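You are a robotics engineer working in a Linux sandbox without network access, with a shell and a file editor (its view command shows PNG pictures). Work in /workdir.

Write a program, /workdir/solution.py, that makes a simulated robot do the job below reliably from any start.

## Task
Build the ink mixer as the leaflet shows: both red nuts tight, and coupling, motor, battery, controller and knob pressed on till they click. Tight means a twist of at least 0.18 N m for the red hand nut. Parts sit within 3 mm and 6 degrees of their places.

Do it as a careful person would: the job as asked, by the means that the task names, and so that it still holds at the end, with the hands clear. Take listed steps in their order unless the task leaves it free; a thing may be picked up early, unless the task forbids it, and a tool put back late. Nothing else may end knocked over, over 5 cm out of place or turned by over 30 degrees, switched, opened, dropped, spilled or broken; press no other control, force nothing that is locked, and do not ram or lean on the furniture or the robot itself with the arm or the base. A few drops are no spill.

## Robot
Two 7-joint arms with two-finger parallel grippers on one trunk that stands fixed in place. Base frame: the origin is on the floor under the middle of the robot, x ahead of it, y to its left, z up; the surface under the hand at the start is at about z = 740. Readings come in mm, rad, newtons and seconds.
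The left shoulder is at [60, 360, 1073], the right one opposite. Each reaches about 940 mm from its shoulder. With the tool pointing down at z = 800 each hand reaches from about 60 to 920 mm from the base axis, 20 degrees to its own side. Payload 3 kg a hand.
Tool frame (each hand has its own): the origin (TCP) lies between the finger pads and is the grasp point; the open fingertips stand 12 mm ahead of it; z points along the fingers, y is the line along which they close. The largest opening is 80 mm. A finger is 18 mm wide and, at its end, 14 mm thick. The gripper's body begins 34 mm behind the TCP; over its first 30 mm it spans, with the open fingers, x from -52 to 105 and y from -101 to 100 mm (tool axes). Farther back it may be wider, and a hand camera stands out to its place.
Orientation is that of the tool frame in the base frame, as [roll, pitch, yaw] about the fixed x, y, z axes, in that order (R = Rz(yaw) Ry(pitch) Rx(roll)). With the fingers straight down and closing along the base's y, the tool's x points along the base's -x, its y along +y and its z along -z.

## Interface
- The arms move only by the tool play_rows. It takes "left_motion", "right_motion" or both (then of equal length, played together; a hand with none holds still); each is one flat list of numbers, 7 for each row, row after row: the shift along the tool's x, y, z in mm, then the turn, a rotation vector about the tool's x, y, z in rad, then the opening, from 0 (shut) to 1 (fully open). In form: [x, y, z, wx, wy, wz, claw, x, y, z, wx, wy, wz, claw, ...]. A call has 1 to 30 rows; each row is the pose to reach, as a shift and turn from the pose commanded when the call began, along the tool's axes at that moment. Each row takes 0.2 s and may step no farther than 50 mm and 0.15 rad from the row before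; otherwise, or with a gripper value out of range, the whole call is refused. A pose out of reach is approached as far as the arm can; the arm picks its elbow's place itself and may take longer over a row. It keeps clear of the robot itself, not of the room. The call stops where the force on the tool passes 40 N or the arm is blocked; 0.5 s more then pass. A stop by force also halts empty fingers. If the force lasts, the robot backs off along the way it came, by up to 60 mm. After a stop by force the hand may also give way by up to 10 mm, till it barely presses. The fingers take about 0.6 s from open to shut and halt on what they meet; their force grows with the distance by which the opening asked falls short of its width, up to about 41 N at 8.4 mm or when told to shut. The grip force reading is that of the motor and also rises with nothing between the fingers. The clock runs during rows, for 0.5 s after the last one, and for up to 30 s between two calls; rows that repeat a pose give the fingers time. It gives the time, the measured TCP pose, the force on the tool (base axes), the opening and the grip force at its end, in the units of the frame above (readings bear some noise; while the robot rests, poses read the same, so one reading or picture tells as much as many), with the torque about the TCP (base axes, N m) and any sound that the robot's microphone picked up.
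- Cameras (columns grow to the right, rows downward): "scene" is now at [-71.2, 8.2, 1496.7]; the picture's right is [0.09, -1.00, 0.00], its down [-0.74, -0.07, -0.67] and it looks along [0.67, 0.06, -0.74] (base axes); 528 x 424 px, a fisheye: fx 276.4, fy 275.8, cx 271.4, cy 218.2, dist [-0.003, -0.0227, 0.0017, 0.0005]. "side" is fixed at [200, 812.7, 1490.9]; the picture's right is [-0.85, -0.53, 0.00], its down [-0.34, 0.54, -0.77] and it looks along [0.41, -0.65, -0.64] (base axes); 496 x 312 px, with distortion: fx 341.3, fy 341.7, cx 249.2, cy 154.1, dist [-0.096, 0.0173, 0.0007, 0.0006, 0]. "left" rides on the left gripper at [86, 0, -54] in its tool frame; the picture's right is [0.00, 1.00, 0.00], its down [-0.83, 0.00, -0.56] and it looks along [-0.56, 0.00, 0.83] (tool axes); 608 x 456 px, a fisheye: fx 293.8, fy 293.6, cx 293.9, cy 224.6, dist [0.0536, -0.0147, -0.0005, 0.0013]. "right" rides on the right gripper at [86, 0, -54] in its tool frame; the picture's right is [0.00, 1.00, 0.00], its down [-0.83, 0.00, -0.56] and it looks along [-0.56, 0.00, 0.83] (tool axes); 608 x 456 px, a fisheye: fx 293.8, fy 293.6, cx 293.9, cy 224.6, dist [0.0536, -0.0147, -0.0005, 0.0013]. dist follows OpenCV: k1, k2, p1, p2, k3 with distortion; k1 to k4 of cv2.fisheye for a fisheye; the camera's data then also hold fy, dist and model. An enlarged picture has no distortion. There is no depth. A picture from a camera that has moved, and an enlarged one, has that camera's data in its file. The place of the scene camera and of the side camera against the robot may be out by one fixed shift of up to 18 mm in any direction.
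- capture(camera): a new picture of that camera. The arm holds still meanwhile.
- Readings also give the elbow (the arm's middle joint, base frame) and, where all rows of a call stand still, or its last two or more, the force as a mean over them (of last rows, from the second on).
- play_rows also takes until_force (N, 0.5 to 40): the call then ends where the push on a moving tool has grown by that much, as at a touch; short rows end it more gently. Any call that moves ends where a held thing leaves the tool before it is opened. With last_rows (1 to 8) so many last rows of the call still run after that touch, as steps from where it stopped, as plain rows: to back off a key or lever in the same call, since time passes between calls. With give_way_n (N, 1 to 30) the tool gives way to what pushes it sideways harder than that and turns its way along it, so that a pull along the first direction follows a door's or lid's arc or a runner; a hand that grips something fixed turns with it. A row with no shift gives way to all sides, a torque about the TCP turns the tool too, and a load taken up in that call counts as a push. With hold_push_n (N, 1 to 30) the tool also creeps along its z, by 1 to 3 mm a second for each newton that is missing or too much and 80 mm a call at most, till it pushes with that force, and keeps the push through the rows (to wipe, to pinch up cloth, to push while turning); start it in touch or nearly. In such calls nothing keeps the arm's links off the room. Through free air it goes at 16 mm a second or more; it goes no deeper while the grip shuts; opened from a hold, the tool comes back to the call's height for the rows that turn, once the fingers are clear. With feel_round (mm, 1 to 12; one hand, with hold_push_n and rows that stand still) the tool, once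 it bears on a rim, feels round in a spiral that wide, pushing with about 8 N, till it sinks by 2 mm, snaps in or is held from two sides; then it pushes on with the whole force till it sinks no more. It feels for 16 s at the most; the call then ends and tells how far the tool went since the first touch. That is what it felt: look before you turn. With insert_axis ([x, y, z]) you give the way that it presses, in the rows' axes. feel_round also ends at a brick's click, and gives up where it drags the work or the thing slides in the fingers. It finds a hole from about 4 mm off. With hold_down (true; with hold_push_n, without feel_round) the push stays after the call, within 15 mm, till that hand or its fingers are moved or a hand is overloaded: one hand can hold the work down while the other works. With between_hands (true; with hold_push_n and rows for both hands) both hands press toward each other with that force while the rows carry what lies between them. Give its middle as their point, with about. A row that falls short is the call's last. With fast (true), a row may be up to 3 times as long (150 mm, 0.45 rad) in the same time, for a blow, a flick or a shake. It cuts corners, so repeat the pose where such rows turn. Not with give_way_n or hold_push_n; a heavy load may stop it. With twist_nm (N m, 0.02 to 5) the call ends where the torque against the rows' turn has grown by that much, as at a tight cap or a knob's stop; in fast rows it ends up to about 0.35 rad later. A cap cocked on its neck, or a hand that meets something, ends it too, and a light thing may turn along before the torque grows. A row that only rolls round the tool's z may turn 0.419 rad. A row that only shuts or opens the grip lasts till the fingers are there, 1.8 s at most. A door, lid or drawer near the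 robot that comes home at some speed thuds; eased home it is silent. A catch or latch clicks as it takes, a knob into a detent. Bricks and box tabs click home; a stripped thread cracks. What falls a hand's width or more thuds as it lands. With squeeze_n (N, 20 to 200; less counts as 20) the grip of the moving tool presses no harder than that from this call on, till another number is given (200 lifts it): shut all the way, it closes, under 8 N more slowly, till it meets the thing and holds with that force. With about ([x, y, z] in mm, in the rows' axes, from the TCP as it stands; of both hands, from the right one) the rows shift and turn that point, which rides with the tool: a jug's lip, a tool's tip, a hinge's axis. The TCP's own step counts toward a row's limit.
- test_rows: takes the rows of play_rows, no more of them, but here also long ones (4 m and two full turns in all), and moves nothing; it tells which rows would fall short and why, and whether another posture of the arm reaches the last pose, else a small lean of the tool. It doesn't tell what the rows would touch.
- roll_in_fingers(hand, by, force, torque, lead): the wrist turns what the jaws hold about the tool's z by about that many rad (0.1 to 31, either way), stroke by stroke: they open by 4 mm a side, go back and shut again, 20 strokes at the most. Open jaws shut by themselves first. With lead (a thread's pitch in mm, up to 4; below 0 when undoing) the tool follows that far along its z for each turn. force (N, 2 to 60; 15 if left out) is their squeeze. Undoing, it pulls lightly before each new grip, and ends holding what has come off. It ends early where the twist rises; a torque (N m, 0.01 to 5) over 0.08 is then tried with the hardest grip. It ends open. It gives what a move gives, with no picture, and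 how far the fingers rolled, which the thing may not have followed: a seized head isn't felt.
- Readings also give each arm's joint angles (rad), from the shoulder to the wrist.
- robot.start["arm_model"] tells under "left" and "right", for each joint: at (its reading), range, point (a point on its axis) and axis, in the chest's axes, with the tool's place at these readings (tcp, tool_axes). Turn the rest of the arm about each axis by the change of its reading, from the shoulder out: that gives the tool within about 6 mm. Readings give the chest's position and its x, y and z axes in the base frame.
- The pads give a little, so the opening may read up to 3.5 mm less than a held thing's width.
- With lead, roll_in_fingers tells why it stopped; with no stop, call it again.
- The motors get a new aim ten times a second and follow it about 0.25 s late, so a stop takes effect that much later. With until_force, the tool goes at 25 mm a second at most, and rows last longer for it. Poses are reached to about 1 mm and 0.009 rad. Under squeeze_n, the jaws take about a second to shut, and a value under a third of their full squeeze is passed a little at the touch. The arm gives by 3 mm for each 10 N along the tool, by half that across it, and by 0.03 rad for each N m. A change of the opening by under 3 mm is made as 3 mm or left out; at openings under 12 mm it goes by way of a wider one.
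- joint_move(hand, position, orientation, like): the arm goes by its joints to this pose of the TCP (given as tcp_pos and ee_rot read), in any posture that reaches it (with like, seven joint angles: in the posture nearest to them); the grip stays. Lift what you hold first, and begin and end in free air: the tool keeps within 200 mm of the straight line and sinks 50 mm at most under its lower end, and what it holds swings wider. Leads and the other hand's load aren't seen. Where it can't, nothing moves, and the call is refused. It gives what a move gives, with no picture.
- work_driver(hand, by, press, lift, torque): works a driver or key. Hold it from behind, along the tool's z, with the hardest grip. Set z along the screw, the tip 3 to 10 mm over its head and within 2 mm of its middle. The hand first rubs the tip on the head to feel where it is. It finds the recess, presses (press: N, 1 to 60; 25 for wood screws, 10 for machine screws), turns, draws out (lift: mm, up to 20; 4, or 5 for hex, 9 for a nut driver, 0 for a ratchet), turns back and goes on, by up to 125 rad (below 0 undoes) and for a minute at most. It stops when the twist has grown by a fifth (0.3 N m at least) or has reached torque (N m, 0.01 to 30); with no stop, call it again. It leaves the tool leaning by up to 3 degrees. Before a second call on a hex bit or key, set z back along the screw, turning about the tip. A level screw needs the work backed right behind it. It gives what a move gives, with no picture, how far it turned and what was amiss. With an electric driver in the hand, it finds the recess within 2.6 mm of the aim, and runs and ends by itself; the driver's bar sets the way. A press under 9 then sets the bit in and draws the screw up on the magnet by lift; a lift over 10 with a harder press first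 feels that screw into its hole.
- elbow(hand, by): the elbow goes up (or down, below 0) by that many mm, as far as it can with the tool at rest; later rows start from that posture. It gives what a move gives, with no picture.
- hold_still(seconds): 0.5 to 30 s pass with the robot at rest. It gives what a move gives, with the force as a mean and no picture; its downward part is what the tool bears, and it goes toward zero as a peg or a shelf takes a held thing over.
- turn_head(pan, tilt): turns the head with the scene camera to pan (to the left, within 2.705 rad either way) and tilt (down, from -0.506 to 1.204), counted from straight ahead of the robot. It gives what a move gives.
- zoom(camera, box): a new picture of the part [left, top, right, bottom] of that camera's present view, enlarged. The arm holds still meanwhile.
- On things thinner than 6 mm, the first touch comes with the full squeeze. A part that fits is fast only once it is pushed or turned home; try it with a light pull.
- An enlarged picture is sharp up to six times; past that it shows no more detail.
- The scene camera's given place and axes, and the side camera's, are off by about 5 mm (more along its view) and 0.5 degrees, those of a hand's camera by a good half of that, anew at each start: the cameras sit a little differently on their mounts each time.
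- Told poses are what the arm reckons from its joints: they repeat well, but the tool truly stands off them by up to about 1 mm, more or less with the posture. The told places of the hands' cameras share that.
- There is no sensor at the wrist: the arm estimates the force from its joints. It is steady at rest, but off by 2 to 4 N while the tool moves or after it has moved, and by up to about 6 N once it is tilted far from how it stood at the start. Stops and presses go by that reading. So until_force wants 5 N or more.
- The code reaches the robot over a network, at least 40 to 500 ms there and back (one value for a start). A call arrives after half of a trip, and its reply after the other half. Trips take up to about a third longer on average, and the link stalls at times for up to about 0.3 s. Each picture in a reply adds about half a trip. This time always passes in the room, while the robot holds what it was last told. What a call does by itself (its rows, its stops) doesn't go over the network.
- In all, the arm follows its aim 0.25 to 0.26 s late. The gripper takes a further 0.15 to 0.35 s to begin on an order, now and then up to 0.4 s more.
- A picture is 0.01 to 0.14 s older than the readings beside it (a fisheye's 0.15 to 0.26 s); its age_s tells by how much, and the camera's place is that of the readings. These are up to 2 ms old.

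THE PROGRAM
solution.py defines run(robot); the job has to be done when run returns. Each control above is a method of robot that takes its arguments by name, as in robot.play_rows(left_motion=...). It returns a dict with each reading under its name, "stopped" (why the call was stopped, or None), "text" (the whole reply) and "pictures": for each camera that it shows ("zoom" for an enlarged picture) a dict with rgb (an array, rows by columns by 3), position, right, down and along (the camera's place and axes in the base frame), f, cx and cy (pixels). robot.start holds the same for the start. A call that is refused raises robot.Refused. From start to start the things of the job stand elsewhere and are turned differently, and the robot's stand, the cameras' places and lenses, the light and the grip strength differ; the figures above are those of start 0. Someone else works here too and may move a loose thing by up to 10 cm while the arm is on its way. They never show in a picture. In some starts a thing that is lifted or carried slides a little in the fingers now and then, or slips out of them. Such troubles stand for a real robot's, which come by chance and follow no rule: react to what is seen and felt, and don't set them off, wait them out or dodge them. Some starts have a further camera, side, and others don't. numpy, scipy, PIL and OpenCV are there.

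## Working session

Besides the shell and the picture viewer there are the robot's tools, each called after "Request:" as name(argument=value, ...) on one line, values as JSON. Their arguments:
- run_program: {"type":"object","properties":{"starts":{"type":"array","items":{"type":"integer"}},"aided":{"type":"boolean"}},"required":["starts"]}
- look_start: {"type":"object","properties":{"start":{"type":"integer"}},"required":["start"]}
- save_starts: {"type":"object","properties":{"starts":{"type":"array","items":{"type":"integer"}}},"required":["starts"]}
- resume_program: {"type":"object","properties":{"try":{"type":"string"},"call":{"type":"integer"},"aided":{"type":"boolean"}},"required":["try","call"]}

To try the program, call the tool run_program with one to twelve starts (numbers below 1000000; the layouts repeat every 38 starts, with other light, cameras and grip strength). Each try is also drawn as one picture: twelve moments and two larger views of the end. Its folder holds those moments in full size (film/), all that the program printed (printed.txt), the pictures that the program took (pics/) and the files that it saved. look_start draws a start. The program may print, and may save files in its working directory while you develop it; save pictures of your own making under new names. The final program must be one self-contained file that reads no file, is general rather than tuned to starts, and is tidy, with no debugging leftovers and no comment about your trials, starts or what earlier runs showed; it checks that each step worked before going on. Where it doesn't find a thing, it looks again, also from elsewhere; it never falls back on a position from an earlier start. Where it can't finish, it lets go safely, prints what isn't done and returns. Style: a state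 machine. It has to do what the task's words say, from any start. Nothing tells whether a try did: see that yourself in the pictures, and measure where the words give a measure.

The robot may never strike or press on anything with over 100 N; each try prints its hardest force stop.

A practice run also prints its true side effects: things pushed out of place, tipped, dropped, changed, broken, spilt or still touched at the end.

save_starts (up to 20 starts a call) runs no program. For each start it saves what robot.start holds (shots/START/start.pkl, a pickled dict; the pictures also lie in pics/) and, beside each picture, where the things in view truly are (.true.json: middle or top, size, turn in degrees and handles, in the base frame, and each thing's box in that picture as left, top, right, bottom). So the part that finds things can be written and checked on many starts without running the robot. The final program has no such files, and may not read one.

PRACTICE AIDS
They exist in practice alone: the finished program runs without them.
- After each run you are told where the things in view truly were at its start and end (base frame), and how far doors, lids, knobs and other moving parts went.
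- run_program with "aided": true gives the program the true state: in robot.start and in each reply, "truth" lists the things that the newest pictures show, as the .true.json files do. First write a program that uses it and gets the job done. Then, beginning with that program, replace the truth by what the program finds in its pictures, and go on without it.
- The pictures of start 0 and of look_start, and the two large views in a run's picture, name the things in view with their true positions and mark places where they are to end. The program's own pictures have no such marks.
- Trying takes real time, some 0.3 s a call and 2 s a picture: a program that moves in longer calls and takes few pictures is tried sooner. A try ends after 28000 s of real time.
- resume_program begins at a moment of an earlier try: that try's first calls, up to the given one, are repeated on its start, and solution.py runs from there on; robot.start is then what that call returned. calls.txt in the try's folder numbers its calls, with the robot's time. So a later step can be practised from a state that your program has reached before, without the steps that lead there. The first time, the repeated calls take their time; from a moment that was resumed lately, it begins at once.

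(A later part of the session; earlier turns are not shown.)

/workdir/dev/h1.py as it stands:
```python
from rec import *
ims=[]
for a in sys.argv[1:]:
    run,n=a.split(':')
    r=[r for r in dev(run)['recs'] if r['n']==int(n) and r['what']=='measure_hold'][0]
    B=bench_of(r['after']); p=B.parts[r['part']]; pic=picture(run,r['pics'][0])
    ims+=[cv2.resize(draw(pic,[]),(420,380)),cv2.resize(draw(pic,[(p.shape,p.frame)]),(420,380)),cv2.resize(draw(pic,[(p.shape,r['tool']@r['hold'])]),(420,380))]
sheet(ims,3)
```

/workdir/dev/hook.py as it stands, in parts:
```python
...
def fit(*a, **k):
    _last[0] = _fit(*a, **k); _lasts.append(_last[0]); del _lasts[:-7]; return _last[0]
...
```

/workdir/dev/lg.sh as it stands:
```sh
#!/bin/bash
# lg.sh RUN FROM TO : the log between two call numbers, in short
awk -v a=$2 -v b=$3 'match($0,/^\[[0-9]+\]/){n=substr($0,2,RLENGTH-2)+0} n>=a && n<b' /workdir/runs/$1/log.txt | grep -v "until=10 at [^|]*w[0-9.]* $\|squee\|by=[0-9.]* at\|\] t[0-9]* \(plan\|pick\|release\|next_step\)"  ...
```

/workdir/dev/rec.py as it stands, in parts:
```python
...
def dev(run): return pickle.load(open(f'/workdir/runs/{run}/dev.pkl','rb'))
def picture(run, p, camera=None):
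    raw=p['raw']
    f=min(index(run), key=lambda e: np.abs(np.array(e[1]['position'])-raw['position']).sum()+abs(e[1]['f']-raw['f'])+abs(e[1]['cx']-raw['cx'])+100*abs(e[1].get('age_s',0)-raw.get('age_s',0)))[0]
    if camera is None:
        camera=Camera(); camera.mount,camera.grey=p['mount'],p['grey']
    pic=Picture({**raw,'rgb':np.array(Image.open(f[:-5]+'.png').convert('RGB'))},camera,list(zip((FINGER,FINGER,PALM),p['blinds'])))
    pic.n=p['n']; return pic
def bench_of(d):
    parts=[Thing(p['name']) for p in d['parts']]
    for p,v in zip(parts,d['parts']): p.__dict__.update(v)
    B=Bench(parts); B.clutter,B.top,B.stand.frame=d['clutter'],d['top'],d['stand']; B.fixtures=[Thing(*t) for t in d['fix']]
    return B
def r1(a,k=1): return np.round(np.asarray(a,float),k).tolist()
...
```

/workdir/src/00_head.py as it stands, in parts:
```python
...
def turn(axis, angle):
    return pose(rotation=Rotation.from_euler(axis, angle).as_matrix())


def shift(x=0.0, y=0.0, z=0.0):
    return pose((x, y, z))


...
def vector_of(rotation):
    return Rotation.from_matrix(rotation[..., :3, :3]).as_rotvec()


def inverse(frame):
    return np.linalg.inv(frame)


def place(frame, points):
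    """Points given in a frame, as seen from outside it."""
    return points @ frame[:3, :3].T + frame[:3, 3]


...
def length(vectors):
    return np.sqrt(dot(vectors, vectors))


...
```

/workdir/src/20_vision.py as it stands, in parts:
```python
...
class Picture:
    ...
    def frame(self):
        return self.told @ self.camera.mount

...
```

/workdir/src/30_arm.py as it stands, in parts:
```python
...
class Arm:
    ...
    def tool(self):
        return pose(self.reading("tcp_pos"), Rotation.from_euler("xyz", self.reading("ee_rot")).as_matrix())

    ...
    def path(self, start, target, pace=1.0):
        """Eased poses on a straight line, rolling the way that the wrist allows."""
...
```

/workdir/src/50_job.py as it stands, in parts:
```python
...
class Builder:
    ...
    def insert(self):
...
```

```bash
cd /workdir && python3 dev/sum.py 031; dev/lg.sh 031_start143 0 75 260 | head -70; python3 - <<'E'
import sys; sys.path.insert(0,'dev')
from rec import *
d=dev('031_start143')
for p in d['post']:
    if 30<=p[0]<=75: print(p[0],p[1],p[2],r1(p[3],2),r1(p[4],0),r1(p[5],0),r1(p[6],2))
print(d['first']['arm_model']['right']['range'])
E
```

```text
031_start137 t1483 DRAW_STAND@27 FORCE beak@77 padd@112 lid@136 spac@159 brid@205 f bush@232 nut@257 f f coup@315 moto@338 S batt@381 cont@407 knob@439 S FINISH@494 
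031_start138 t1004 DRAW_STAND@27 beak@61 padd@89 S lid@130 spac@153 slid15/220 f f heard:thud BAD@202 SEARCH@206 SEARCH@225 NOPLAN MAKE_ROOM@238 brid@238 NOPLAN spac@242 SEARCH@250 SEARCH@285 SEARCH@303 SEARCH@318 SEARCH@345 SEARCH@380 GIVE_UP@389 FINISH@389 ['Not done: spacer, bridge, bush, nut, nut, coupling, motor, battery, controller, knob']
031_start141 t1686 nut@27 S DRAW_STAND@46 FORCE beak@89 padd@121 lid@142 spac@165 brid@214 bush@237 nut@262 f f coup@318 SEARCH@325 moto@356 S batt@403 S cont@450 knob@479 f FINISH@517 
031_start142 t1623 DRAW_STAND@27 trackFalse DRAW_STAND@72 beak@105 padd@139 lid@161 spac@189 brid@236 REACH bush@267 nut@291 f f coup@355 S S moto@415 S batt@458 S cont@506 knob@536 FINISH@571 
031_start143 t710 moto@27 S REACH DRAW_STAND@50 REACH REFUSED short627 REACH trackFalse REACH REFUSED short622 REACH REFUSED short618 REACH REFUSED short614 REACH REFUSED short611 DRAW_STAND@106 REACH REFUSED short607 REACH REFUSED short605 REACH REFUSED short506 REACH REACH REACH REFUSED short784 REACH REFUSED short328 REACH REACH REACH REFUSED short733 REACH REACH REACH REFUSED short362 REACH REACH REACH REFUSED short718 REACH REFUSED short516 tuneFalse REACH REACH REACH REFUSED short690 REACH REACH REACH REFUSED short668 UNTWIST REACH REACH REACH REFUSED short646 beak@172 REACH REACH REACH REFUSED short624 REACH REACH REACH REFUSED short603 REACH REACH REACH REFUSED short583 REACH REACH REACH REFUSED short564 REACH REACH REACH REFUSED short545 REACH REACH REACH REFUSED short526 REACH REACH REACH REFUSED short509 padd@231 REACH REACH REACH REFUSED short493 REACH REACH REACH REFUSED short477 REACH REACH REACH REFUSED short461 REACH REACH REACH REFUSED short445 REACH short436 lid@270 REACH short426 REACH short416 REACH short408 REACH short405 REACH short400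 spac@298 REACH short394 REACH short390 REACH short386 slid16/1 REACH short381 REACH short377 REACH short372 REACH short365 REACH short360 f REACH short358 REACH short354 brid@357 REACH short350 REACH REACH REACH REFUSED short395 REACH REACH REACH short356 REACH REFUSED short600 REACH REACH REACH short342 REACH REACH REACH REFUSED short444 REACH REACH REACH short339 REACH REACH REACH short351 SEARCH@381 REACH REACH REACH short349 REACH REACH REACH short281 REACH REACH REACH short342 REACH REACH REACH short290 REACH REACH REACH short342 REACH REACH REACH REFUSED short378 REACH REACH REACH short337 REACH REFUSED short575 REACH REFUSED short349 REACH REFUSED short384 ['ValueError: operands could not be broadcast together with shapes (0,683,3) (0,1,2178,3) (0,683,3)']
031_start144 t1548 DRAW_STAND@27 beak@78 padd@117 lid@139 spac@162 brid@207 bush@231 nut@256 UNTWIST f slid3/30 f coup@321 f moto@347 S batt@391 S f cont@439 knob@470 FINISH@503 
[0] t0 survey 
tune [3, 5, 7, 9, 11, 13, 16, 18, 20, 22, 24, 27] True sh0.50 d[748.6, 171.7, 740.0]
read_survey [3, 5, 7, 9, 11, 13, 16, 18, 20, 22, 24, 27] True
found bea(830,551 L0) pad(795,453 L0) lid(779,361 L1) spa(687,466 L0) spa(670,563 L0) bri(806,-99 L0) bus(747,613 L3) nut(411,-78 L2) nut(569,43 L92) cou(495,453 L1) mot(508,294 L89) bat(749,-289 L75) con(681,-116 L1) kno(571,-268 L1)
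mounts [([1.6, 2.9, -0.1], [-1.0, -2.0, -3.0]), ([1.0, 1.2, 0.2], [-3.0, -5.0, -2.0])] stand [748.7, 171.5, 740.0]
[27] t62 clear_lane 
[27] t62 locate motor
recognise [31, 33] [549.9, 297.5, 766.0] L90.6 sh0.56 ev192 sc0.41 rival [433.0, 290.5, 767.2] L91.8 sh0.45 ev64 sc0.31
STAGE right w48 z63 tilt 43->-48 lean 91->0 to [500.0, -170.0]
[42] t137 set_down motor
measure_hold [46] True sh0.74 d[-0.5, 0.2, 0.6] rot[-0.0, -17.0, 0.0]
#47 r until=8 at [500.7, -170.2, 807.2] F[-1.0, -3.0, 0.0] w48.1 
#48 r until=5 at [500.3, -170.0, 803.8] F[-1.0, -1.0, -0.0] w48.1 row 6: TOUCH
[50] t152 clear_lane 
[50] t152 draw_stand 
#51 r  at [499.7, -170.1, 868.2] F[-2.0, -2.0, 0.0] w58.0 right hand out of reach, approached as far as the arm can: row 2 (row 2: joint 5, 6 at its end (1 is at the shoulder); short by 11.0 mm and 0.017 rad)
REFUSED play_rows row 1 steps farther than a row can; nothing moved
#52 r  at [499.7, -170.1, 868.2] F[-2.0, -2.0, 0.0] w58.0 row 1 steps farther than a row can; nothing moved
TRAVEL SHORT right miss 627 to [540.0, -580.0, 1060.0] tilt 0 joints [-0.74, 0.92, 0.9, 1.96, -2.87, -0.57, 1.27]
track_mixer [56] True sh0.85 d[0.4, 1.1, 0.5] rot[-2.0, 0.0, 1.0]
track_mixer [85] False sh0.14 d[0.0, 0.0, 0.0] rot[0.0, -0.0, -0.0]
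#86 r  at [497.8, -168.9, 881.9] F[-0.0, -2.0, -0.0] w58.0 right hand out of reach, approached as far as the arm can: row 2 (row 2: joint 5, 6 at its end (1 is at the shoulder); short by 30.0 mm and 0.017 rad)
REFUSED play_rows row 1 steps farther than a row can; nothing moved
#87 r  at [497.8, -168.9, 881.9] F[-0.0, -2.0, -0.0] w58.0 row 1 steps farther than a row can; nothing moved
TRAVEL SHORT right miss 622 to [540.0, -580.0, 1060.0] tilt 0 joints [-0.75, 0.88, 0.91, 1.98, -2.84, -0.58, 1.27]
#92 r  at [496.5, -167.2, 898.0] F[-1.0, -2.0, -0.0] w58.0 right hand out of reach, approached as far as the arm can: row 2 (row 2: joint 5, 6 at its end (1 is at the shoulder); short by 35.0 mm and 0.017 rad)
REFUSED play_rows row 1 steps farther than a row can; nothing moved
#93 r  at [496.5, -167.2, 898.0] F[-1.0, -2.0, -0.0] w58.0 row 1 steps farther than a row can; nothing moved
TRAVEL SHORT right miss 618 to [540.0, -580.0, 1060.0] tilt 0 joints [-0.79, 0.86, 0.97, 2.0, -2.86, -0.57, 1.32]
#96 r  at [495.1, -166.5, 911.1] F[-0.0, -2.0, 1.0] w58.0 right hand out of reach, approached as far as the arm can: row 2 (row 2: joint 5, 6 at its end (1 is at the shoulder); short by 30.0 mm and 0.017 rad)
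REFUSED play_rows row 1 steps farther than a row can; nothing moved
#97 r  at [495.1, -166.5, 911.1] F[-0.0, -2.0, 1.0] w58.0 row 1 steps farther than a row can; nothing moved
TRAVEL SHORT right miss 614 to [540.0, -580.0, 1060.0] tilt 0 joints [-0.81, 0.82, 0.99, 2.02, -2.84, -0.57, 1.31]
#103 r  at [493.8, -165.9, 923.2] F[-0.0, -1.0, -0.0] w58.0 right hand out of reach, approached as far as the arm can: row 2 (row 2: joint 5, 6 at its end (1 is at the shoulder); short by 26.0 mm and 0.017 rad)
REFUSED play_rows row 1 steps farther than a row can; nothing moved
#104 r  at [493.8, -165.9, 923.2] F[-0.0, -1.0, -0.0] w58.0 row 1 steps farther than a row can; nothing moved
TRAVEL SHORT right miss 611 to [540.0, -580.0, 1060.0] tilt 0 joints [-0.84, 0.81, 1.03, 2.03, -2.86, -0.58, 1.35]
tune [91, 95, 102, 106] True sh0.48 d[40.7, -0.8, -0.5]
30 play_rows left [0.28, 0.16, -0.14, 2.53, 0.38, 0.49, -1.94] [188.0, 335.0, 1372.0] [509.0, 293.0, 853.0] [-3.14, 0.15, 1.39]
32 play_rows left [0.88, 0.18, -0.69, 2.62, -0.01, 0.3, 0.92] [176.0, 301.0, 1373.0] [509.0, 295.0, 853.0] [3.14, 0.15, -2.44]
34 play_rows left [1.0, -0.27, -1.36, 2.15, -0.29, 1.06, -0.21] [92.0, 460.0, 1382.0] [539.0, 580.0, 1060.0] [-3.14, 0.0, -3.14]
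35 play_rows right [0.73, 0.73, 0.45, 1.5, -1.25, 0.92, -1.34] [235.0, -156.0, 1259.0] [489.0, 277.0, 949.0] [-3.1, -0.73, -0.0]
36 play_rows right [0.76, 0.77, 0.45, 1.44, -1.26, 0.94, -1.39] [234.0, -146.0, 1248.0] [487.0, 294.0, 947.0] [-3.13, -0.74, 0.06]
37 play_rows right [0.84, 1.01, 0.34, 1.34, -1.4, 0.84, -1.22] [247.0, -112.0, 1174.0] [488.0, 293.0, 805.0] [-3.14, -0.75, 0.07]
39 play_rows right [0.84, 1.06, 0.31, 1.32, -1.44, 0.81, -1.2] [249.0, -108.0, 1158.0] [487.0, 291.0, 777.0] [3.14, -0.75, 0.08]
40 play_rows right [0.85, 1.09, 0.31, 1.3, -1.43, 0.8, -1.2] [251.0, -106.0, 1149.0] [488.0, 292.0, 764.0] [3.14, -0.74, 0.09]
41 play_rows right [0.85, 1.09, 0.31, 1.3, -1.43, 0.8, -1.2] [251.0, -106.0, 1149.0] [488.0, 292.0, 765.0] [3.14, -0.74, 0.09]
42 play_rows right [0.84, 1.05, 0.32, 1.33, -1.41, 0.81, -1.22] [250.0, -110.0, 1163.0] [488.0, 291.0, 785.0] [3.14, -0.74, 0.08]
43 play_rows right [-0.66, 0.94, 0.75, 1.96, -2.66, -0.57, 1.02] [324.0, -495.0, 1211.0] [498.0, -170.0, 839.0] [3.14, 0.84, -1.57]
44 elbow right [-0.66, 0.94, 0.75, 1.96, -2.66, -0.57, 1.02] [324.0, -494.0, 1211.0] [499.0, -170.0, 839.0] [-3.14, 0.84, -1.57]
45 play_rows right [-0.65, 0.96, 0.74, 1.95, -2.66, -0.56, 1.0] [328.0, -495.0, 1203.0] [500.0, -169.0, 827.0] [-3.14, 0.84, -1.57]
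47 play_rows right [-0.6, 0.98, 0.67, 1.93, -2.6, -0.55, 0.92] [335.0, -488.0, 1195.0] [501.0, -170.0, 807.0] [-3.14, 0.83, -1.57]
48 play_rows right [-0.59, 0.99, 0.66, 1.92, -2.59, -0.56, 0.92] [337.0, -486.0, 1193.0] [500.0, -170.0, 804.0] [3.14, 0.83, -1.57]
49 play_rows right [-0.59, 0.99, 0.66, 1.93, -2.59, -0.56, 0.92] [337.0, -486.0, 1193.0] [500.0, -170.0, 804.0] [3.14, 0.83, -1.57]
50 play_rows right [-0.64, 0.94, 0.74, 1.95, -2.68, -0.57, 1.04] [326.0, -491.0, 1210.0] [500.0, -171.0, 833.0] [3.14, 0.83, -1.58]
51 play_rows right [-0.74, 0.92, 0.9, 1.96, -2.87, -0.57, 1.27] [312.0, -502.0, 1225.0] [500.0, -170.0, 868.0] [-3.13, 0.82, -1.56]
52 play_rows right [-0.74, 0.92, 0.9, 1.96, -2.87, -0.57, 1.27] [312.0, -502.0, 1225.0] [500.0, -170.0, 868.0] [-3.13, 0.82, -1.56]
53 play_rows left [2.74, -0.96, -2.19, 1.47, -0.9, 1.09, 0.99] [350.0, 411.0, 1215.0] [759.0, 167.0, 905.0] [3.14, 0.09, -2.88]
54 elbow left [2.81, -0.88, -2.33, 1.48, -0.76, 1.03, 0.94] [343.0, 394.0, 1232.0] [759.0, 168.0, 906.0] [-3.14, 0.09, -2.88]
55 play_rows left [2.78, -0.94, -2.27, 1.48, -0.85, 1.03, 0.97] [350.0, 403.0, 1216.0] [758.0, 168.0, 887.0] [3.14, 0.09, -2.88]
57 play_rows left [2.74, -1.14, -2.21, 1.44, -1.08, 1.02, 1.05] [370.0, 418.0, 1159.0] [758.0, 169.0, 808.0] [3.14, 0.09, -2.88]
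58 play_rows left [2.77, -1.21, -2.25, 1.41, -1.11, 0.97, 1.06] [376.0, 415.0, 1136.0] [758.0, 169.0, 769.0] [-3.14, 0.09, -2.88]
59 play_rows left [2.77, -1.21, -2.25, 1.41, -1.11, 0.97, 1.06] [376.0, 415.0, 1136.0] [758.0, 169.0, 769.0] [-3.14, 0.09, -2.88]
60 play_rows left [2.77, -1.21, -2.25, 1.41, -1.11, 0.97, 1.06] [376.0, 415.0, 1136.0] [758.0, 168.0, 769.0] [-3.13, 0.09, -2.88]
61 play_rows left [2.75, -1.2, -2.25, 1.45, -1.12, 0.95, 1.09] [374.0, 420.0, 1140.0] [753.0, 170.0, 770.0] [-3.13, 0.09, -2.87]
62 play_rows left [2.73, -1.18, -2.25, 1.5, -1.13, 0.94, 1.11] [371.0, 426.0, 1147.0] [743.0, 171.0, 770.0] [-3.13, 0.1, -2.87]
63 play_rows left [2.71, -1.15, -2.24, 1.55, -1.14, 0.92, 1.14] [368.0, 431.0, 1154.0] [733.0, 172.0, 771.0] [-3.13, 0.1, -2.87]
64 play_rows left [2.69, -1.14, -2.24, 1.6, -1.15, 0.91, 1.16] [366.0, 436.0, 1160.0] [724.0, 172.0, 771.0] [-3.13, 0.1, -2.87]
65 play_rows left [2.68, -1.12, -2.24, 1.64, -1.16, 0.9, 1.18] [363.0, 440.0, 1165.0] [714.0, 171.0, 772.0] [-3.13, 0.1, -2.87]
66 play_rows left [2.66, -1.1, -2.24, 1.68, -1.17, 0.88, 1.2] [360.0, 444.0, 1171.0] [704.0, 172.0, 772.0] [-3.13, 0.1, -2.87]
67 play_rows left [2.64, -1.08, -2.23, 1.72, -1.18, 0.87, 1.22] [357.0, 447.0, 1176.0] [694.0, 171.0, 772.0] [-3.13, 0.1, -2.87]
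68 play_rows left [2.63, -1.07, -2.23, 1.76, -1.19, 0.86, 1.25] [354.0, 451.0, 1182.0] [684.0, 172.0, 773.0] [-3.13, 0.1, -2.87]
69 play_rows left [2.61, -1.05, -2.22, 1.8, -1.2, 0.85, 1.27] [351.0, 455.0, 1187.0] [673.0, 172.0, 773.0] [-3.13, 0.1, -2.87]
70 play_rows left [2.6, -1.03, -2.22, 1.84, -1.21, 0.84, 1.28] [349.0, 457.0, 1191.0] [665.0, 172.0, 773.0] [-3.13, 0.1, -2.87]
71 play_rows left [2.59, -1.02, -2.22, 1.87, -1.22, 0.83, 1.31] [345.0, 460.0, 1196.0] [655.0, 172.0, 773.0] [-3.13, 0.1, -2.87]
72 play_rows left [2.57, -1.0, -2.22, 1.91, -1.23, 0.81, 1.32] [342.0, 463.0, 1201.0] [644.0, 172.0, 774.0] [-3.12, 0.1, -2.87]
73 play_rows left [2.56, -0.98, -2.21, 1.95, -1.23, 0.82, 1.33] [339.0, 464.0, 1207.0] [632.0, 172.0, 776.0] [-3.14, 0.09, -2.88]
74 play_rows left [2.54, -0.97, -2.2, 1.99, -1.24, 0.8, 1.36] [336.0, 467.0, 1212.0] [621.0, 171.0, 775.0] [-3.13, 0.09, -2.87]
75 play_rows left [2.53, -0.96, -2.2, 2.01, -1.23, 0.81, 1.35] [334.0, 469.0, 1214.0] [612.0, 172.0, 775.0] [-3.14, 0.08, -2.88]
[[-2.86234, 2.86234], [-1.72788, 1.72788], [-2.86234, 2.86234], [0.10472, 3.03687], [-2.86234, 2.86234], [-0.57596, 3.12414], [-3.64774, 2.07694]]
```

```bash
cd /workdir && grep -h "out of reach" runs/02[3-9]*/log.txt runs/031_start1[34][1247]/log.txt | cut -c1-330 | head -30; python3 - <<'E'
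import sys,glob; sys.path.insert(0,'dev')
from rec import *
for run in sorted(glob.glob('runs/02[3-8]*')+glob.glob('runs/031*')):
    run=run.split('/')[-1]
    try: d=dev(run)
    except Exception: continue
    P=d.get('post',[])
    if not P: continue
    q=np.array([p[3] for p in P]); n=np.array([p[0] for p in P])
    f=lambda m: '%d(%d-%d)'%(m.sum(),n[m].min(),n[m].max()) if m.any() else '-'
    print(run,'j6<0',f(q[:,5]<0),'j5',f(np.abs(q[:,4])>2.2),'j1/3',f(np.abs(q[:,[0,2]]).max(1)>2.2),'j2<-.5',f(q[:,1]<-.5),'jm',sum(p[1]=='joint_move' for p in P),'elbow',sum(p[1]=='elbow' for p in P))
E
```

```text
     #657 r until=10 at [660.1, 70.5, 900.6] F[0.0, -1.0, -0.0] w49.9 right hand out of reach, approached as far as the arm can: row 18 (row 18: the arm is stretched; short by 3.0 mm and 0.035 rad)
     #658 r until=7 at [659.9, 70.1, 898.7] F[0.0, -1.0, -1.0] w49.9 right hand out of reach, approached as far as the arm can: row 1 (row 1: the arm is stretched; short by 5.0 mm and 0.017 rad)
     #659 r hold_=10 feel_=4 at [657.4, 73.2, 889.2] F[1.0, -8.0, 7.0] w49.9 right hand out of reach, approached as far as the arm can: row 3 (row 3: the arm is stretched; short by 0.0 mm and 0.0 rad) | the right tool went since the first touch: [-2.4, 1.7, -1.8]
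     #665 r  at [658.8, 71.8, 919.6] F[1.0, -1.0, 0.0] w79.9 right hand out of reach, approached as far as the arm can: row 1 (row 1: the arm is stretched; short by 7.0 mm and 0.0 rad)
     #667 r  at [657.1, 69.7, 941.7] F[1.0, 1.0, -0.0] w79.9 right hand out of reach, approached as far as the arm can: row 2 (row 2: the arm is stretched; short by 12.0 mm and 0.0 rad)
     #379 r hand=right by=106.64007347199185 at [726.1, -207.2, 841.1] F[-2.0, -1.0, 0.0] w80.0 right hand out of reach, approached as far as the arm can: row 1
     #383 r hand=right by=55.62389820622502 at [732.8, -214.8, 805.7] F[-2.0, 0.0, 1.0] w67.9 right hand out of reach, approached as far as the arm can: row 1
     #391 r hand=right by=112.12858107714442 at [580.0, -166.7, 797.0] F[0.0, -2.0, -3.0] w49.9 right hand out of reach, approached as far as the arm can: row 1
     #415 r hand=right by=119.9817160462128 at [526.6, 120.0, 906.1] F[-1.0, -2.0, -1.0] w49.5 right hand out of reach, approached as far as the arm can: row 1
     #426 r hand=right by=144.8866087098786 at [499.5, 110.7, 955.6] F[-0.0, -1.0, 0.0] w79.6 right hand out of reach, approached as far as the arm can: row 1
     #429 r  at [510.5, 113.8, 958.3] F[-1.0, -2.0, 1.0] w79.6 right hand out of reach, approached as far as the arm can: row 11 (row 11: joint 1 at its end (1 is at the shoulder); short by 2.0 mm and 0.052 rad)
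     #430 r hand=right by=162.25804279078602 at [510.4, 113.8, 958.3] F[-1.0, -2.0, 1.0] w79.6 right hand out of reach, approached as far as the arm can: row 1
     #431 r  at [515.4, 114.1, 958.0] F[-2.0, -1.0, -0.0] w79.6 right hand out of reach, approached as far as the arm can: row 5 (row 5: joint 1 at its end (1 is at the shoulder); short by 2.0 mm and 0.105 rad)
     #432 r  at [520.7, 115.5, 959.1] F[-2.0, -1.0, 0.0] w79.6 right hand out of reach, approached as far as the arm can: row 4 (row 4: joint 1 at its end (1 is at the shoulder); short by 4.0 mm and 0.087 rad)
     #433 r hand=right by=167.997968752853 at [520.8, 115.1, 958.8] F[-2.0, -2.0, 0.0] w79.6 right hand out of reach, approached as far as the arm can: row 1
     #434 r  at [522.6, 115.8, 958.4] F[-1.0, -0.0, -0.0] w79.6 right hand out of reach, approached as far as the arm can: row 2 (row 2: joint 1 at its end (1 is at the shoulder); short by 3.0 mm and 0.07 rad)
     #437 r hand=right by=206.51370796043375 at [578.8, 4.9, 952.5] F[-1.0, -1.0, 1.0] w79.6 right hand out of reach, approached as far as the arm can: row 1
     #441 r hand=right by=65.5291102442261 at [596.1, -8.5, 875.3] F[-0.0, -3.0, 0.0] w79.6 right hand out of reach, approached as far as the arm can: row 1
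     #446 r hand=right by=151.26268311403942 at [576.7, -11.0, 880.9] F[-0.0, 0.0, -0.0] w79.6 right hand out of reach, approached as far as the arm can: row 1
     #450 r hand=right by=71.3617938105192 at [590.1, 5.9, 874.5] F[-0.0, -1.0, 0.0] w79.6 right hand out of reach, approached as far as the arm can: row 1
     #277 r hand=right by=54.134418643952586 at [460.6, -410.2, 785.8] F[1.0, 0.0, -0.0] w27.0 right hand out of reach, approached as far as the arm can: row 1
     #43 r  at [540.8, -229.0, 827.7] F[0.0, 1.0, -3.0] w47.7 right hand out of reach, approached as far as the arm can: row 27 (row 27: joint 5, 7 at its end (1 is at the shoulder); short by 8.0 mm and 0.052 rad)
     #251 r hand=right by=58.91004978712499 at [729.8, -59.9, 926.7] F[-1.0, -1.0, -0.0] w80.0 right hand out of reach, approached as far as the arm can: row 1
     #258 r hand=right by=73.19845428209169 at [745.3, -49.5, 926.0] F[-1.0, 0.0, -1.0] w80.0 right hand out of reach, approached as far as the arm can: row 1
     #264 r hand=right by=65.61210013443883 at [755.4, -85.8, 922.9] F[-1.0, 1.0, 0.0] w50.0 right hand out of reach, approached as far as the arm can: row 1
     #271 r  at [618.9, 80.1, 901.8] F[-2.0, 1.0, -3.0] w31.8 right hand out of reach, approached as far as the arm can: row 12 (row 12: joint 1 at its end (1 is at the shoulder); short by 16.0 mm and 0.017 rad)
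     #272 r hand=right by=186.85111439513844 at [619.2, 79.8, 901.9] F[-2.0, 1.0, -4.0] w31.8 right hand out of reach, approached as far as the arm can: row 1
     #273 r  at [617.9, 80.9, 902.2] F[-2.0, 1.0, -3.0] w31.8 right hand out of reach, approached as far as the arm can: row 1 (row 1: joint 1 at its end (1 is at the shoulder); short by 17.0 mm and 0.017 rad)
     #275 r hand=right by=123.48919966023686 at [755.0, -86.2, 803.8] F[-0.0, -1.0, -3.0] w31.8 right hand out of reach, approached as far as the arm can: row 1
     #239 r hand=right by=87.68629085090402 at [778.4, -59.5, 958.2] F[2.0, -1.0, 2.0] w80.0 right hand out of reach, approached as far as the arm can: row 1
023_start39 j6<0 - j5 - j1/3 - j2<-.5 30(1-518) jm 0 elbow 9
023_start40 j6<0 - j5 - j1/3 - j2<-.5 25(1-598) jm 0 elbow 10
023_start52 j6<0 - j5 - j1/3 - j2<-.5 40(1-794) jm 0 elbow 12
023_start64 j6<0 6(440-446) j5 - j1/3 - j2<-.5 20(1-591) jm 0 elbow 9
024_start42 j6<0 - j5 - j1/3 65(285-451) j2<-.5 80(1-550) jm 0 elbow 23
024_start51 j6<0 - j5 - j1/3 13(485-512) j2<-.5 22(1-541) jm 0 elbow 10
024_start55 j6<0 - j5 - j1/3 - j2<-.5 19(1-511) jm 0 elbow 8
024_start60 j6<0 - j5 - j1/3 - j2<-.5 31(1-657) jm 0 elbow 9
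024_start63 j6<0 - j5 - j1/3 - j2<-.5 28(1-616) jm 0 elbow 12
024_start75 j6<0 - j5 - j1/3 - j2<-.5 23(1-498) jm 0 elbow 9
025_start83 j6<0 - j5 - j1/3 - j2<-.5 - jm 0 elbow 2
025_start91 j6<0 - j5 - j1/3 - j2<-.5 - jm 0 elbow 6
026_start119 j6<0 8(128-398) j5 - j1/3 2(420-504) j2<-.5 2(411-484) jm 0 elbow 8
026_start122 j6<0 7(240-507) j5 - j1/3 - j2<-.5 - jm 0 elbow 11
026_start125 j6<0 7(276-283) j5 - j1/3 - j2<-.5 - jm 0 elbow 7
026_start126 j6<0 - j5 - j1/3 - j2<-.5 1(419-419) jm 0 elbow 4
026_start130 j6<0 4(502-533) j5 - j1/3 - j2<-.5 - jm 0 elbow 5
026_start132 j6<0 4(43-202) j5 2(43-44) j1/3 3(56-59) j2<-.5 1(55-55) jm 1 elbow 8
027_start122 j6<0 - j5 - j1/3 - j2<-.5 - jm 0 elbow 0
028_start117 j6<0 11(122-476) j5 - j1/3 24(129-281) j2<-.5 25(250-282) jm 0 elbow 17
028_start123 j6<0 - j5 - j1/3 2(485-486) j2<-.5 - jm 1 elbow 13
028_start124 j6<0 - j5 - j1/3 - j2<-.5 - jm 0 elbow 5
028_start133 j6<0 - j5 - j1/3 - j2<-.5 1(476-476) jm 0 elbow 7
028_start134 j6<0 - j5 - j1/3 - j2<-.5 - jm 0 elbow 4
028_start135 j6<0 - j5 - j1/3 - j2<-.5 - jm 0 elbow 2
031_start137 j6<0 - j5 - j1/3 - j2<-.5 - jm 0 elbow 3
031_start138 j6<0 - j5 - j1/3 - j2<-.5 - jm 0 elbow 1
031_start141 j6<0 - j5 - j1/3 - j2<-.5 - jm 0 elbow 4
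031_start142 j6<0 - j5 - j1/3 3(238-240) j2<-.5 4(238-242) jm 0 elbow 9
031_start143 j6<0 166(43-409) j5 166(43-409) j1/3 45(53-164) j2<-.5 42(53-120) jm 1 elbow 38
031_start144 j6<0 - j5 - j1/3 2(263-264) j2<-.5 - jm 1 elbow 5
```

```bash
cd /workdir && dev/lg.sh 031_start138 153 207 230; dev/lg.sh 031_start143 300 357 200 | grep -v "REACH\|out of reach\|TRAVEL\|by=" ; python3 dev/h1.py 031_start138:190 026_start122:210; grep -h measure_hold runs/02[3-8]*/log.txt runs/031*/log.txt | awk '{print substr($4,3)}' | sort -n | uniq -c | head -30
```

```text
[153] t382 locate spacer
recognise [156, 158] [718.5, 496.6, 749.1] L0.1 sh0.72 ev131 sc0.47 rival [644.5, 503.3, 742.3] L81.9 sh0.31 ev-38 sc0.15
SEAT left w24 z78 tilt -0->0 lean 0->0 to [684.0, 43.0]
[164] t406 carry spacer
measure_hold [167] True sh0.79 d[-1.5, 0.1, 0.9] rot[0.0, 10.0, -0.0]
track_mixer [167] True sh0.65 d[0.3, 0.6, -0.3] rot[1.0, -1.0, -5.0]
[167] t412 insert spacer
#169 l until=7 at [684.0, 43.2, 832.9] F[0.0, -2.0, -4.0] w23.8 
[171] t422 check spacer
track_mixer [173, 176] True sh0.70 d[-0.4, -0.3, 0.8] rot[-2.0, 0.0, 1.0]
seat error [-0.3, -0.3, -0.6] [684.3, 43.4, 754.5] L0.1 sh0.78 ev136 sc0.40 
[176] t432 locate spacer
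recognise [179, 181] [758.8, 367.0, 748.7] L0.0 sh0.95 ev225 sc0.62 rival [771.4, 374.8, 750.5] L88.7 sh0.27 ev-54 sc0.16
SEAT left w24 z78 tilt 0->0 lean 0->0 to [534.0, 36.0]
[187] t458 carry spacer
measure_hold [190] True sh0.41 d[-7.6, -0.1, 15.3] rot[-0.0, -220.0, -0.0]
track_mixer [190] True sh0.60 d[0.3, 0.4, -0.0] rot[2.0, -0.0, 1.0]
[190] t464 insert spacer
#192 l until=7 at [535.8, 34.2, 894.0] F[-0.0, -1.0, -3.0] w22.3 row 4: TOUCH
#193 l hold_=10 feel_=4 at [531.8, 39.1, 883.4] F[1.0, 0.0, -2.0] w22.3 went: [-4.0, 5.6, -7.9] | row 3: SANK
#194 l until=7 at [531.6, 39.6, 882.9] F[0.0, -0.0, -3.0] w22.3 row 1: TOUCH
#195 l hold_=10 feel_=4 at [527.8, 43.2, 831.5] F[1.0, -1.0, -3.0] w22.3 went: [-4.1, 3.3, -51.4] | row 3: SANK
#196 l until=7 at [527.0, 45.1, 847.4] F[-0.0, 0.0, -4.0] w22.3 
[198] t488 check spacer
#199 l  at [535.1, 38.8, 893.6] F[-0.0, 0.0, -4.0] w79.9 heard: thud
track_mixer [200, 202] True sh0.74 d[-0.2, -0.8, -0.3] rot[-1.0, 1.0, 1.0]
seat error [0.0, 0.0, 0.0] [534.5, 35.6, 752.5] L0.0 sh0.16 ev-73 sc0.07 
[202] t497 locate spacer
recognise [204, 206] [516.6, 15.8, 748.0] L87.0 sh0.52 ev20 sc0.13 rival [553.9, 36.2, 754.6] L0.1 sh0.37 ev-11 sc0.16
[206] t510 search spacer
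review [208, 210, 213, 216] 
found spa(724,-188 L90) bri(755,-199 L0) bus(694,432 L5) nut(459,-120 L3) nut(432,-240 L1) cou(475,357 L2) mot(570,224 L89) bat(679,-356 L89) con(625,-155 L0) kno(542,-365 L1)
SEAT left w24 z78 tilt 0->0 lean 0->0 to [610.0, 186.0]
[314] t583 carry spacer
measure_hold [317] True sh0.76 d[0.2, -0.0, 15.6] rot[-0.0, 1.0, -0.0]
track_mixer [317] True sh0.73 d[-0.1, 0.3, -0.7] rot[-0.0, 1.0, -1.0]
[317] t589 insert spacer
#319 l until=7 at [611.0, 185.4, 847.0] F[-1.0, 0.0, 4.0] w22.6 
[321] t599 check spacer
track_mixer [324, 328] True sh0.67 d[-0.1, -0.5, 0.9] rot[-4.0, -1.0, 1.0]
seat error [-0.3, -0.3, 0.1] [610.5, 185.7, 754.8] L0.0 sh0.86 ev154 sc0.44 
[328] t611 locate spacer
recognise [332, 335] [669.8, 563.7, 748.4] L0.1 sh0.89 ev196 sc0.54 rival [663.4, 547.6, 754.0] L80.8 sh0.30 ev-42 sc0.16
SEAT left w24 z78 tilt 0->0 lean 0->0 to [465.0, 224.0]
[342] t641 carry spacer
measure_hold [345] True sh0.91 d[-1.1, -0.0, 0.6] rot[-1.0, 8.0, 0.0]
track_mixer [345] True sh0.60 d[0.2, 0.9, -0.3] rot[4.0, 4.0, 1.0]
[345] t647 insert spacer
#347 l until=7 at [465.6, 226.2, 928.5] F[-0.0, 0.0, -1.0] w23.9 row 2: TOUCH
#348 l hold_=10 feel_=4 at [465.7, 224.8, 848.8] F[2.0, -7.0, -1.0] w23.9 
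#349 l until=7 at [465.4, 224.6, 833.2] F[-3.0, -6.0, 2.0] w23.9 
[351] t669 check spacer
track_mixer [354, 357] True sh0.70 d[-0.1, -0.3, 0.1] rot[-1.0, -2.0, -1.0]
seat error [-0.2, 0.5, -0.2] [465.4, 223.8, 754.2] L0.1 sh0.90 ev187 sc0.48 
      1 0.36
      2 0.39
      2 0.41
      2 0.42
      1 0.46
      2 0.47
      1 0.48
      1 0.49
      1 0.50
      2 0.51
      1 0.52
      4 0.53
      1 0.55
      1 0.56
      3 0.57
      6 0.58
      3 0.59
      4 0.60
      4 0.61
      5 0.62
      4 0.63
      8 0.64
     11 0.65
      8 0.66
      6 0.67
     11 0.68
     14 0.69
     11 0.70
      7 0.71
      7 0.72
```

View /tmp/m.png

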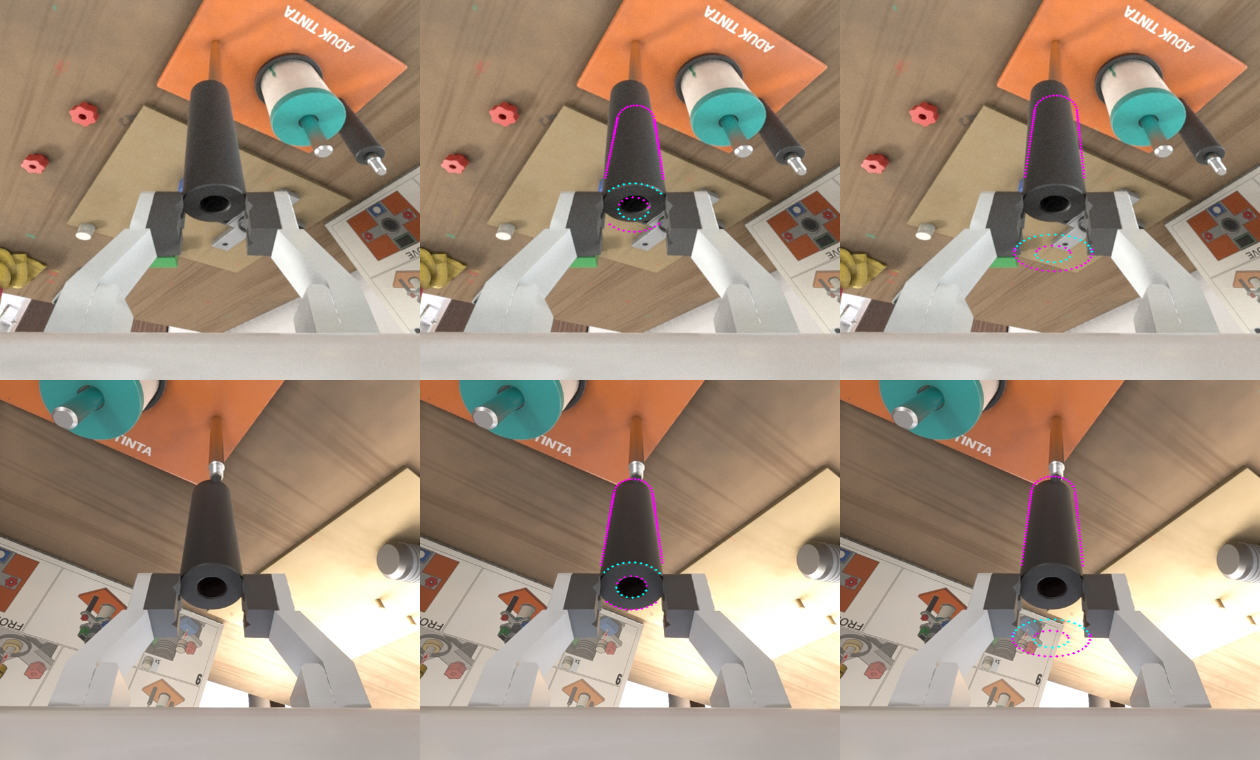

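```bash
cd /workdir && cat > dev/h2.py <<'E'
from rec import *
import time
from multiprocessing import Pool
def old(shape,tool,hold,pic):
    fits=[]
    for slide in (0,5,10,16):
        for angle in (0,-.2,.2):
            s=fit(shape,shift(z=-slide)@tool@turn('y',angle)@hold,[pic],(4,2,1,.7),(1.5,.15,1.5,.004,.03,.004),axes=tool[:3,:3])
            fits.append((s.evidence-(3+.02*s.extent)*bool(slide or angle),s))
    return max(fits,key=lambda e:e[0])[1]
def dense(shape,tool,hold,pic):
    fits=[]
    for slide in range(0,31,3):
        for angle in (0,-.1,.1,-.2,.2,-.35,.35):
            s=fit(shape,shift(z=-slide)@tool@turn('y',angle)@hold,[pic],(4,2,1,.7),(1.5,.15,1.5,.004,.03,.004),axes=tool[:3,:3])
            fits.append((s.evidence-(3+.02*s.extent)*bool(slide or angle),s))
    return max(fits,key=lambda e:e[0])[1]
def one(a):
    run,i=a; r=dev(run)['recs'][i]; B=bench_of(r['after']); p=B.parts[r['part']]; pic=picture(run,r['pics'][0]); tool,hold=r['tool'],r['hold']
    t=time.time(); o=old(p.shape,tool,hold,pic); t=time.time()-t
    d=dense(p.shape,tool,hold,pic) if o.share<.62 or length((inverse(tool)@o.frame-hold)[:3,3])>4 else o
    f=lambda s:'sh%.2f ev%.0f d%s r%.0f'%(s.share,s.evidence,r1(place(inverse(tool)@s.frame,p.shape.centre)-place(hold,p.shape.centre)),1000*vector_of(inverse(tool)@s.frame@inverse(hold))[1])
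    return (o.share,'%s:%d %s t%.2f tilt%.0f | %s | %s'%(run,r['n'],p.name,t,np.degrees(np.arccos(-tool[2,2])),f(o),f(d))) if d is not o else None
jobs=[]
for run in sorted(glob.glob('/workdir/runs/02[3-8]*')+glob.glob('/workdir/runs/031*')):
    run=run.split('/')[-1]
    try: R=dev(run)['recs']
    except Exception: continue
    jobs+=[(run,i) for i,r in enumerate(R) if r['what']=='measure_hold']
print(len(jobs))
with Pool(6) as P: out=[o for o in P.map(one,jobs,8) if o]
for s,l in sorted(out): print(l)
E
cd dev && time OMP_NUM_THREADS=1 OPENBLAS_NUM_THREADS=1 python3 h2.py; nproc
```

```text
537
023_start52:743 controller t0.35 tilt22 | sh0.36 ev-6 d[0.8, 0.0, 0.8] r2 | sh0.36 ev-6 d[0.8, 0.0, 0.8] r2
023_start52:470 nut t0.32 tilt0 | sh0.37 ev-3 d[-0.1, 0.0, -0.6] r2 | sh0.37 ev-3 d[-0.1, 0.0, -0.6] r2
023_start52:498 nut t0.29 tilt0 | sh0.38 ev-2 d[0.6, 0.0, 1.4] r-6 | sh0.38 ev-2 d[0.6, 0.0, 1.4] r-6
026_start122:241 bridge t0.30 tilt50 | sh0.38 ev-4 d[6.6, 0.1, -3.2] r-164 | sh0.38 ev-5 d[0.1, 0.2, -4.4] r-100
024_start55:462 controller t0.32 tilt21 | sh0.40 ev0 d[-5.2, -0.1, 14.5] r208 | sh0.41 ev1 d[-4.4, -0.1, 14.0] r214
031_start138:190 spacer t0.28 tilt0 | sh0.41 ev2 d[-7.6, -0.1, 15.3] r-220 | sh0.42 ev2 d[-11.3, -0.1, 17.2] r-361
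024_start60:237 bridge t0.59 tilt0 | sh0.42 ev19 d[-2.0, 0.0, 1.0] r28 | sh0.70 ev334 d[0.2, 0.1, 3.7] r112
028_start117:561 knob t0.28 tilt8 | sh0.43 ev2 d[0.3, -0.0, -0.1] r11 | sh0.51 ev7 d[0.7, -0.0, -0.6] r91
024_start63:316 nut t0.31 tilt0 | sh0.43 ev4 d[-0.9, 0.0, 0.0] r-25 | sh0.43 ev4 d[-0.9, 0.0, 0.0] r-25
023_start52:285 nut t0.33 tilt0 | sh0.46 ev6 d[0.3, 0.0, -0.8] r-13 | sh0.46 ev6 d[0.3, 0.0, -0.8] r-13
024_start51:467 controller t0.34 tilt22 | sh0.46 ev10 d[0.2, -0.1, 0.5] r-2 | sh0.46 ev10 d[0.2, -0.1, 0.5] r-2
026_start130:412 battery t0.37 tilt28 | sh0.49 ev24 d[3.3, 0.0, 8.2] r172 | sh0.51 ev28 d[-0.9, -0.0, 6.4] r-353
023_start52:656 battery t0.38 tilt14 | sh0.50 ev27 d[-4.6, -0.1, 1.1] r-201 | sh0.46 ev17 d[-1.0, 0.0, 0.5] r-7
023_start64:544 controller t0.33 tilt22 | sh0.50 ev15 d[0.3, 0.1, -0.1] r-7 | sh0.50 ev15 d[0.3, 0.1, -0.1] r-7
028_start134:454 controller t0.36 tilt22 | sh0.51 ev16 d[-0.4, -0.0, 0.0] r-5 | sh0.51 ev16 d[-0.4, -0.0, 0.0] r-5
026_start122:210 spacer t0.27 tilt0 | sh0.51 ev17 d[-5.3, -0.1, 18.1] r-184 | sh0.55 ev24 d[-3.2, -0.0, 18.4] r-127
025_start83:432 controller t0.31 tilt22 | sh0.52 ev18 d[-0.7, 0.0, 0.5] r-11 | sh0.52 ev18 d[-0.7, 0.0, 0.5] r-11
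024_start60:608 controller t0.33 tilt22 | sh0.52 ev18 d[-0.0, -0.0, 0.3] r-11 | sh0.52 ev18 d[-0.0, -0.0, 0.3] r-11
023_start40:554 controller t0.32 tilt21 | sh0.52 ev19 d[0.4, 0.1, -0.2] r-6 | sh0.52 ev19 d[0.4, 0.1, -0.2] r-6
026_start132:76 motor t0.48 tilt48 | sh0.53 ev53 d[-0.7, 0.1, 0.6] r1 | sh0.61 ev90 d[0.8, 0.1, -0.2] r119
028_start135:459 controller t0.35 tilt22 | sh0.53 ev19 d[-0.4, -0.0, -0.1] r-9 | sh0.53 ev19 d[-0.4, -0.0, -0.1] r-9
024_start42:466 controller t0.34 tilt22 | sh0.54 ev21 d[-0.2, -0.0, 0.4] r-9 | sh0.54 ev21 d[-0.2, -0.0, 0.4] r-9
023_start40:577 knob t0.33 tilt8 | sh0.55 ev10 d[-0.5, 0.0, -0.0] r1 | sh0.55 ev10 d[-0.5, 0.0, -0.0] r1
025_start91:607 controller t0.34 tilt22 | sh0.55 ev23 d[0.2, -0.1, 0.1] r9 | sh0.55 ev23 d[0.2, -0.1, 0.1] r9
023_start52:771 knob t0.27 tilt8 | sh0.56 ev9 d[-0.4, 0.0, -0.2] r9 | sh0.56 ev9 d[-0.4, 0.0, -0.2] r9
026_start122:587 controller t0.34 tilt21 | sh0.56 ev24 d[-0.2, -0.0, 0.0] r-10 | sh0.56 ev24 d[-0.2, -0.0, 0.0] r-10
026_start126:409 controller t0.36 tilt22 | sh0.56 ev24 d[-0.3, 0.1, 0.0] r-5 | sh0.56 ev24 d[-0.3, 0.1, 0.0] r-5
026_start122:529 battery t0.34 tilt16 | sh0.57 ev48 d[1.5, 0.1, -0.7] r-12 | sh0.57 ev48 d[1.5, 0.1, -0.7] r-12
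028_start124:493 controller t0.35 tilt22 | sh0.57 ev27 d[0.2, 0.0, 0.5] r-7 | sh0.57 ev27 d[0.2, 0.0, 0.5] r-7
031_start137:429 controller t0.31 tilt22 | sh0.57 ev26 d[0.1, 0.0, 0.3] r-5 | sh0.57 ev26 d[0.1, 0.0, 0.3] r-5
025_start91:633 knob t0.32 tilt8 | sh0.58 ev11 d[-0.6, 0.0, 0.5] r4 | sh0.58 ev11 d[-0.6, 0.0, 0.5] r4
026_start119:520 battery t0.39 tilt14 | sh0.58 ev52 d[0.7, 0.1, -0.5] r6 | sh0.58 ev52 d[0.7, 0.1, -0.5] r6
028_start133:424 battery t0.38 tilt15 | sh0.58 ev51 d[0.3, -0.1, -0.1] r0 | sh0.58 ev51 d[0.3, -0.1, -0.1] r0
024_start75:411 battery t0.39 tilt15 | sh0.58 ev51 d[-0.1, 0.0, -0.2] r-9 | sh0.58 ev51 d[-0.1, 0.0, -0.2] r-9
028_start134:394 battery t0.32 tilt15 | sh0.59 ev54 d[-1.1, 0.0, 0.5] r-10 | sh0.59 ev54 d[-1.1, 0.0, 0.5] r-10
025_start83:397 battery t0.38 tilt15 | sh0.59 ev56 d[-0.5, 0.0, -0.2] r3 | sh0.59 ev56 d[-0.5, 0.0, -0.2] r3
028_start117:534 controller t0.32 tilt22 | sh0.59 ev29 d[-0.1, -0.1, 0.1] r-6 | sh0.59 ev29 d[-0.1, -0.1, 0.1] r-6
026_start125:439 controller t0.32 tilt22 | sh0.59 ev29 d[-0.0, -0.0, 0.4] r-9 | sh0.59 ev29 d[-0.0, -0.0, 0.4] r-9
024_start63:480 battery t0.34 tilt15 | sh0.59 ev55 d[-0.6, -0.0, 0.8] r-8 | sh0.59 ev55 d[-0.6, -0.0, 0.8] r-8
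023_start39:437 battery t0.36 tilt15 | sh0.59 ev56 d[-0.6, 0.0, -0.0] r-24 | sh0.59 ev56 d[-0.6, 0.0, -0.0] r-24
028_start117:502 battery t0.37 tilt15 | sh0.60 ev56 d[-0.3, -0.1, 0.4] r6 | sh0.60 ev56 d[-0.3, -0.1, 0.4] r6
024_start63:566 controller t0.37 tilt22 | sh0.60 ev29 d[-0.8, -0.1, 0.2] r-7 | sh0.60 ev29 d[-0.8, -0.1, 0.2] r-7
026_start125:409 battery t0.37 tilt15 | sh0.60 ev57 d[-0.5, -0.1, -0.2] r4 | sh0.60 ev57 d[-0.5, -0.1, -0.2] r4
026_start125:465 knob t0.31 tilt8 | sh0.60 ev13 d[-0.5, 0.0, 0.4] r5 | sh0.60 ev13 d[-0.5, 0.0, 0.4] r5
028_start133:460 controller t0.34 tilt21 | sh0.60 ev31 d[-0.3, -0.0, 0.8] r-12 | sh0.60 ev31 d[-0.3, -0.0, 0.8] r-12
031_start141:438 battery t0.37 tilt15 | sh0.60 ev59 d[-0.4, -0.0, -0.3] r-12 | sh0.60 ev59 d[-0.4, -0.0, -0.3] r-12
025_start83:457 knob t0.31 tilt8 | sh0.61 ev13 d[0.3, 0.0, 0.2] r6 | sh0.61 ev13 d[0.3, 0.0, 0.2] r6
031_start137:128 paddle t0.31 tilt0 | sh0.61 ev62 d[0.1, -0.2, 0.1] r-3 | sh0.61 ev62 d[0.1, -0.2, 0.1] r-3
023_start39:360 coupling t0.31 tilt0 | sh0.61 ev17 d[0.8, 0.1, -0.6] r-1 | sh0.61 ev17 d[0.8, 0.1, -0.6] r-1
028_start123:745 battery t0.34 tilt15 | sh0.61 ev61 d[0.1, -0.2, 0.1] r-9 | sh0.61 ev61 d[0.1, -0.2, 0.1] r-9
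023_start52:238 bridge t0.60 tilt0 | sh0.62 ev212 d[-1.5, 0.2, 0.1] r-10 | sh0.62 ev212 d[-1.5, 0.2, 0.1] r-10
026_start132:48 motor t0.45 tilt35 | sh0.62 ev95 d[0.4, 0.3, -0.6] r56 | sh0.65 ev107 d[0.2, 0.2, 0.1] r115
028_start123:498 battery t0.33 tilt15 | sh0.69 ev65 d[-8.8, 0.1, 17.2] r27 | sh0.69 ev65 d[-8.9, 0.1, 17.3] r28
023_start64:46 nut t0.35 tilt41 | sh0.71 ev32 d[-2.8, 0.2, 5.3] r8 | sh0.71 ev32 d[-3.2, 0.2, 5.5] r11
031_start144:308 nut t0.31 tilt0 | sh0.73 ev39 d[-3.0, -0.0, 2.3] r-30 | sh0.73 ev39 d[-2.0, 0.1, 1.5] r-21
031_start143:317 spacer t0.17 tilt0 | sh0.77 ev61 d[0.2, -0.0, 15.6] r1 | sh0.76 ev60 d[0.4, 0.0, 15.4] r-1
2
real	0m57.732s
user	1m48.714s
sys	0m4.066s
```

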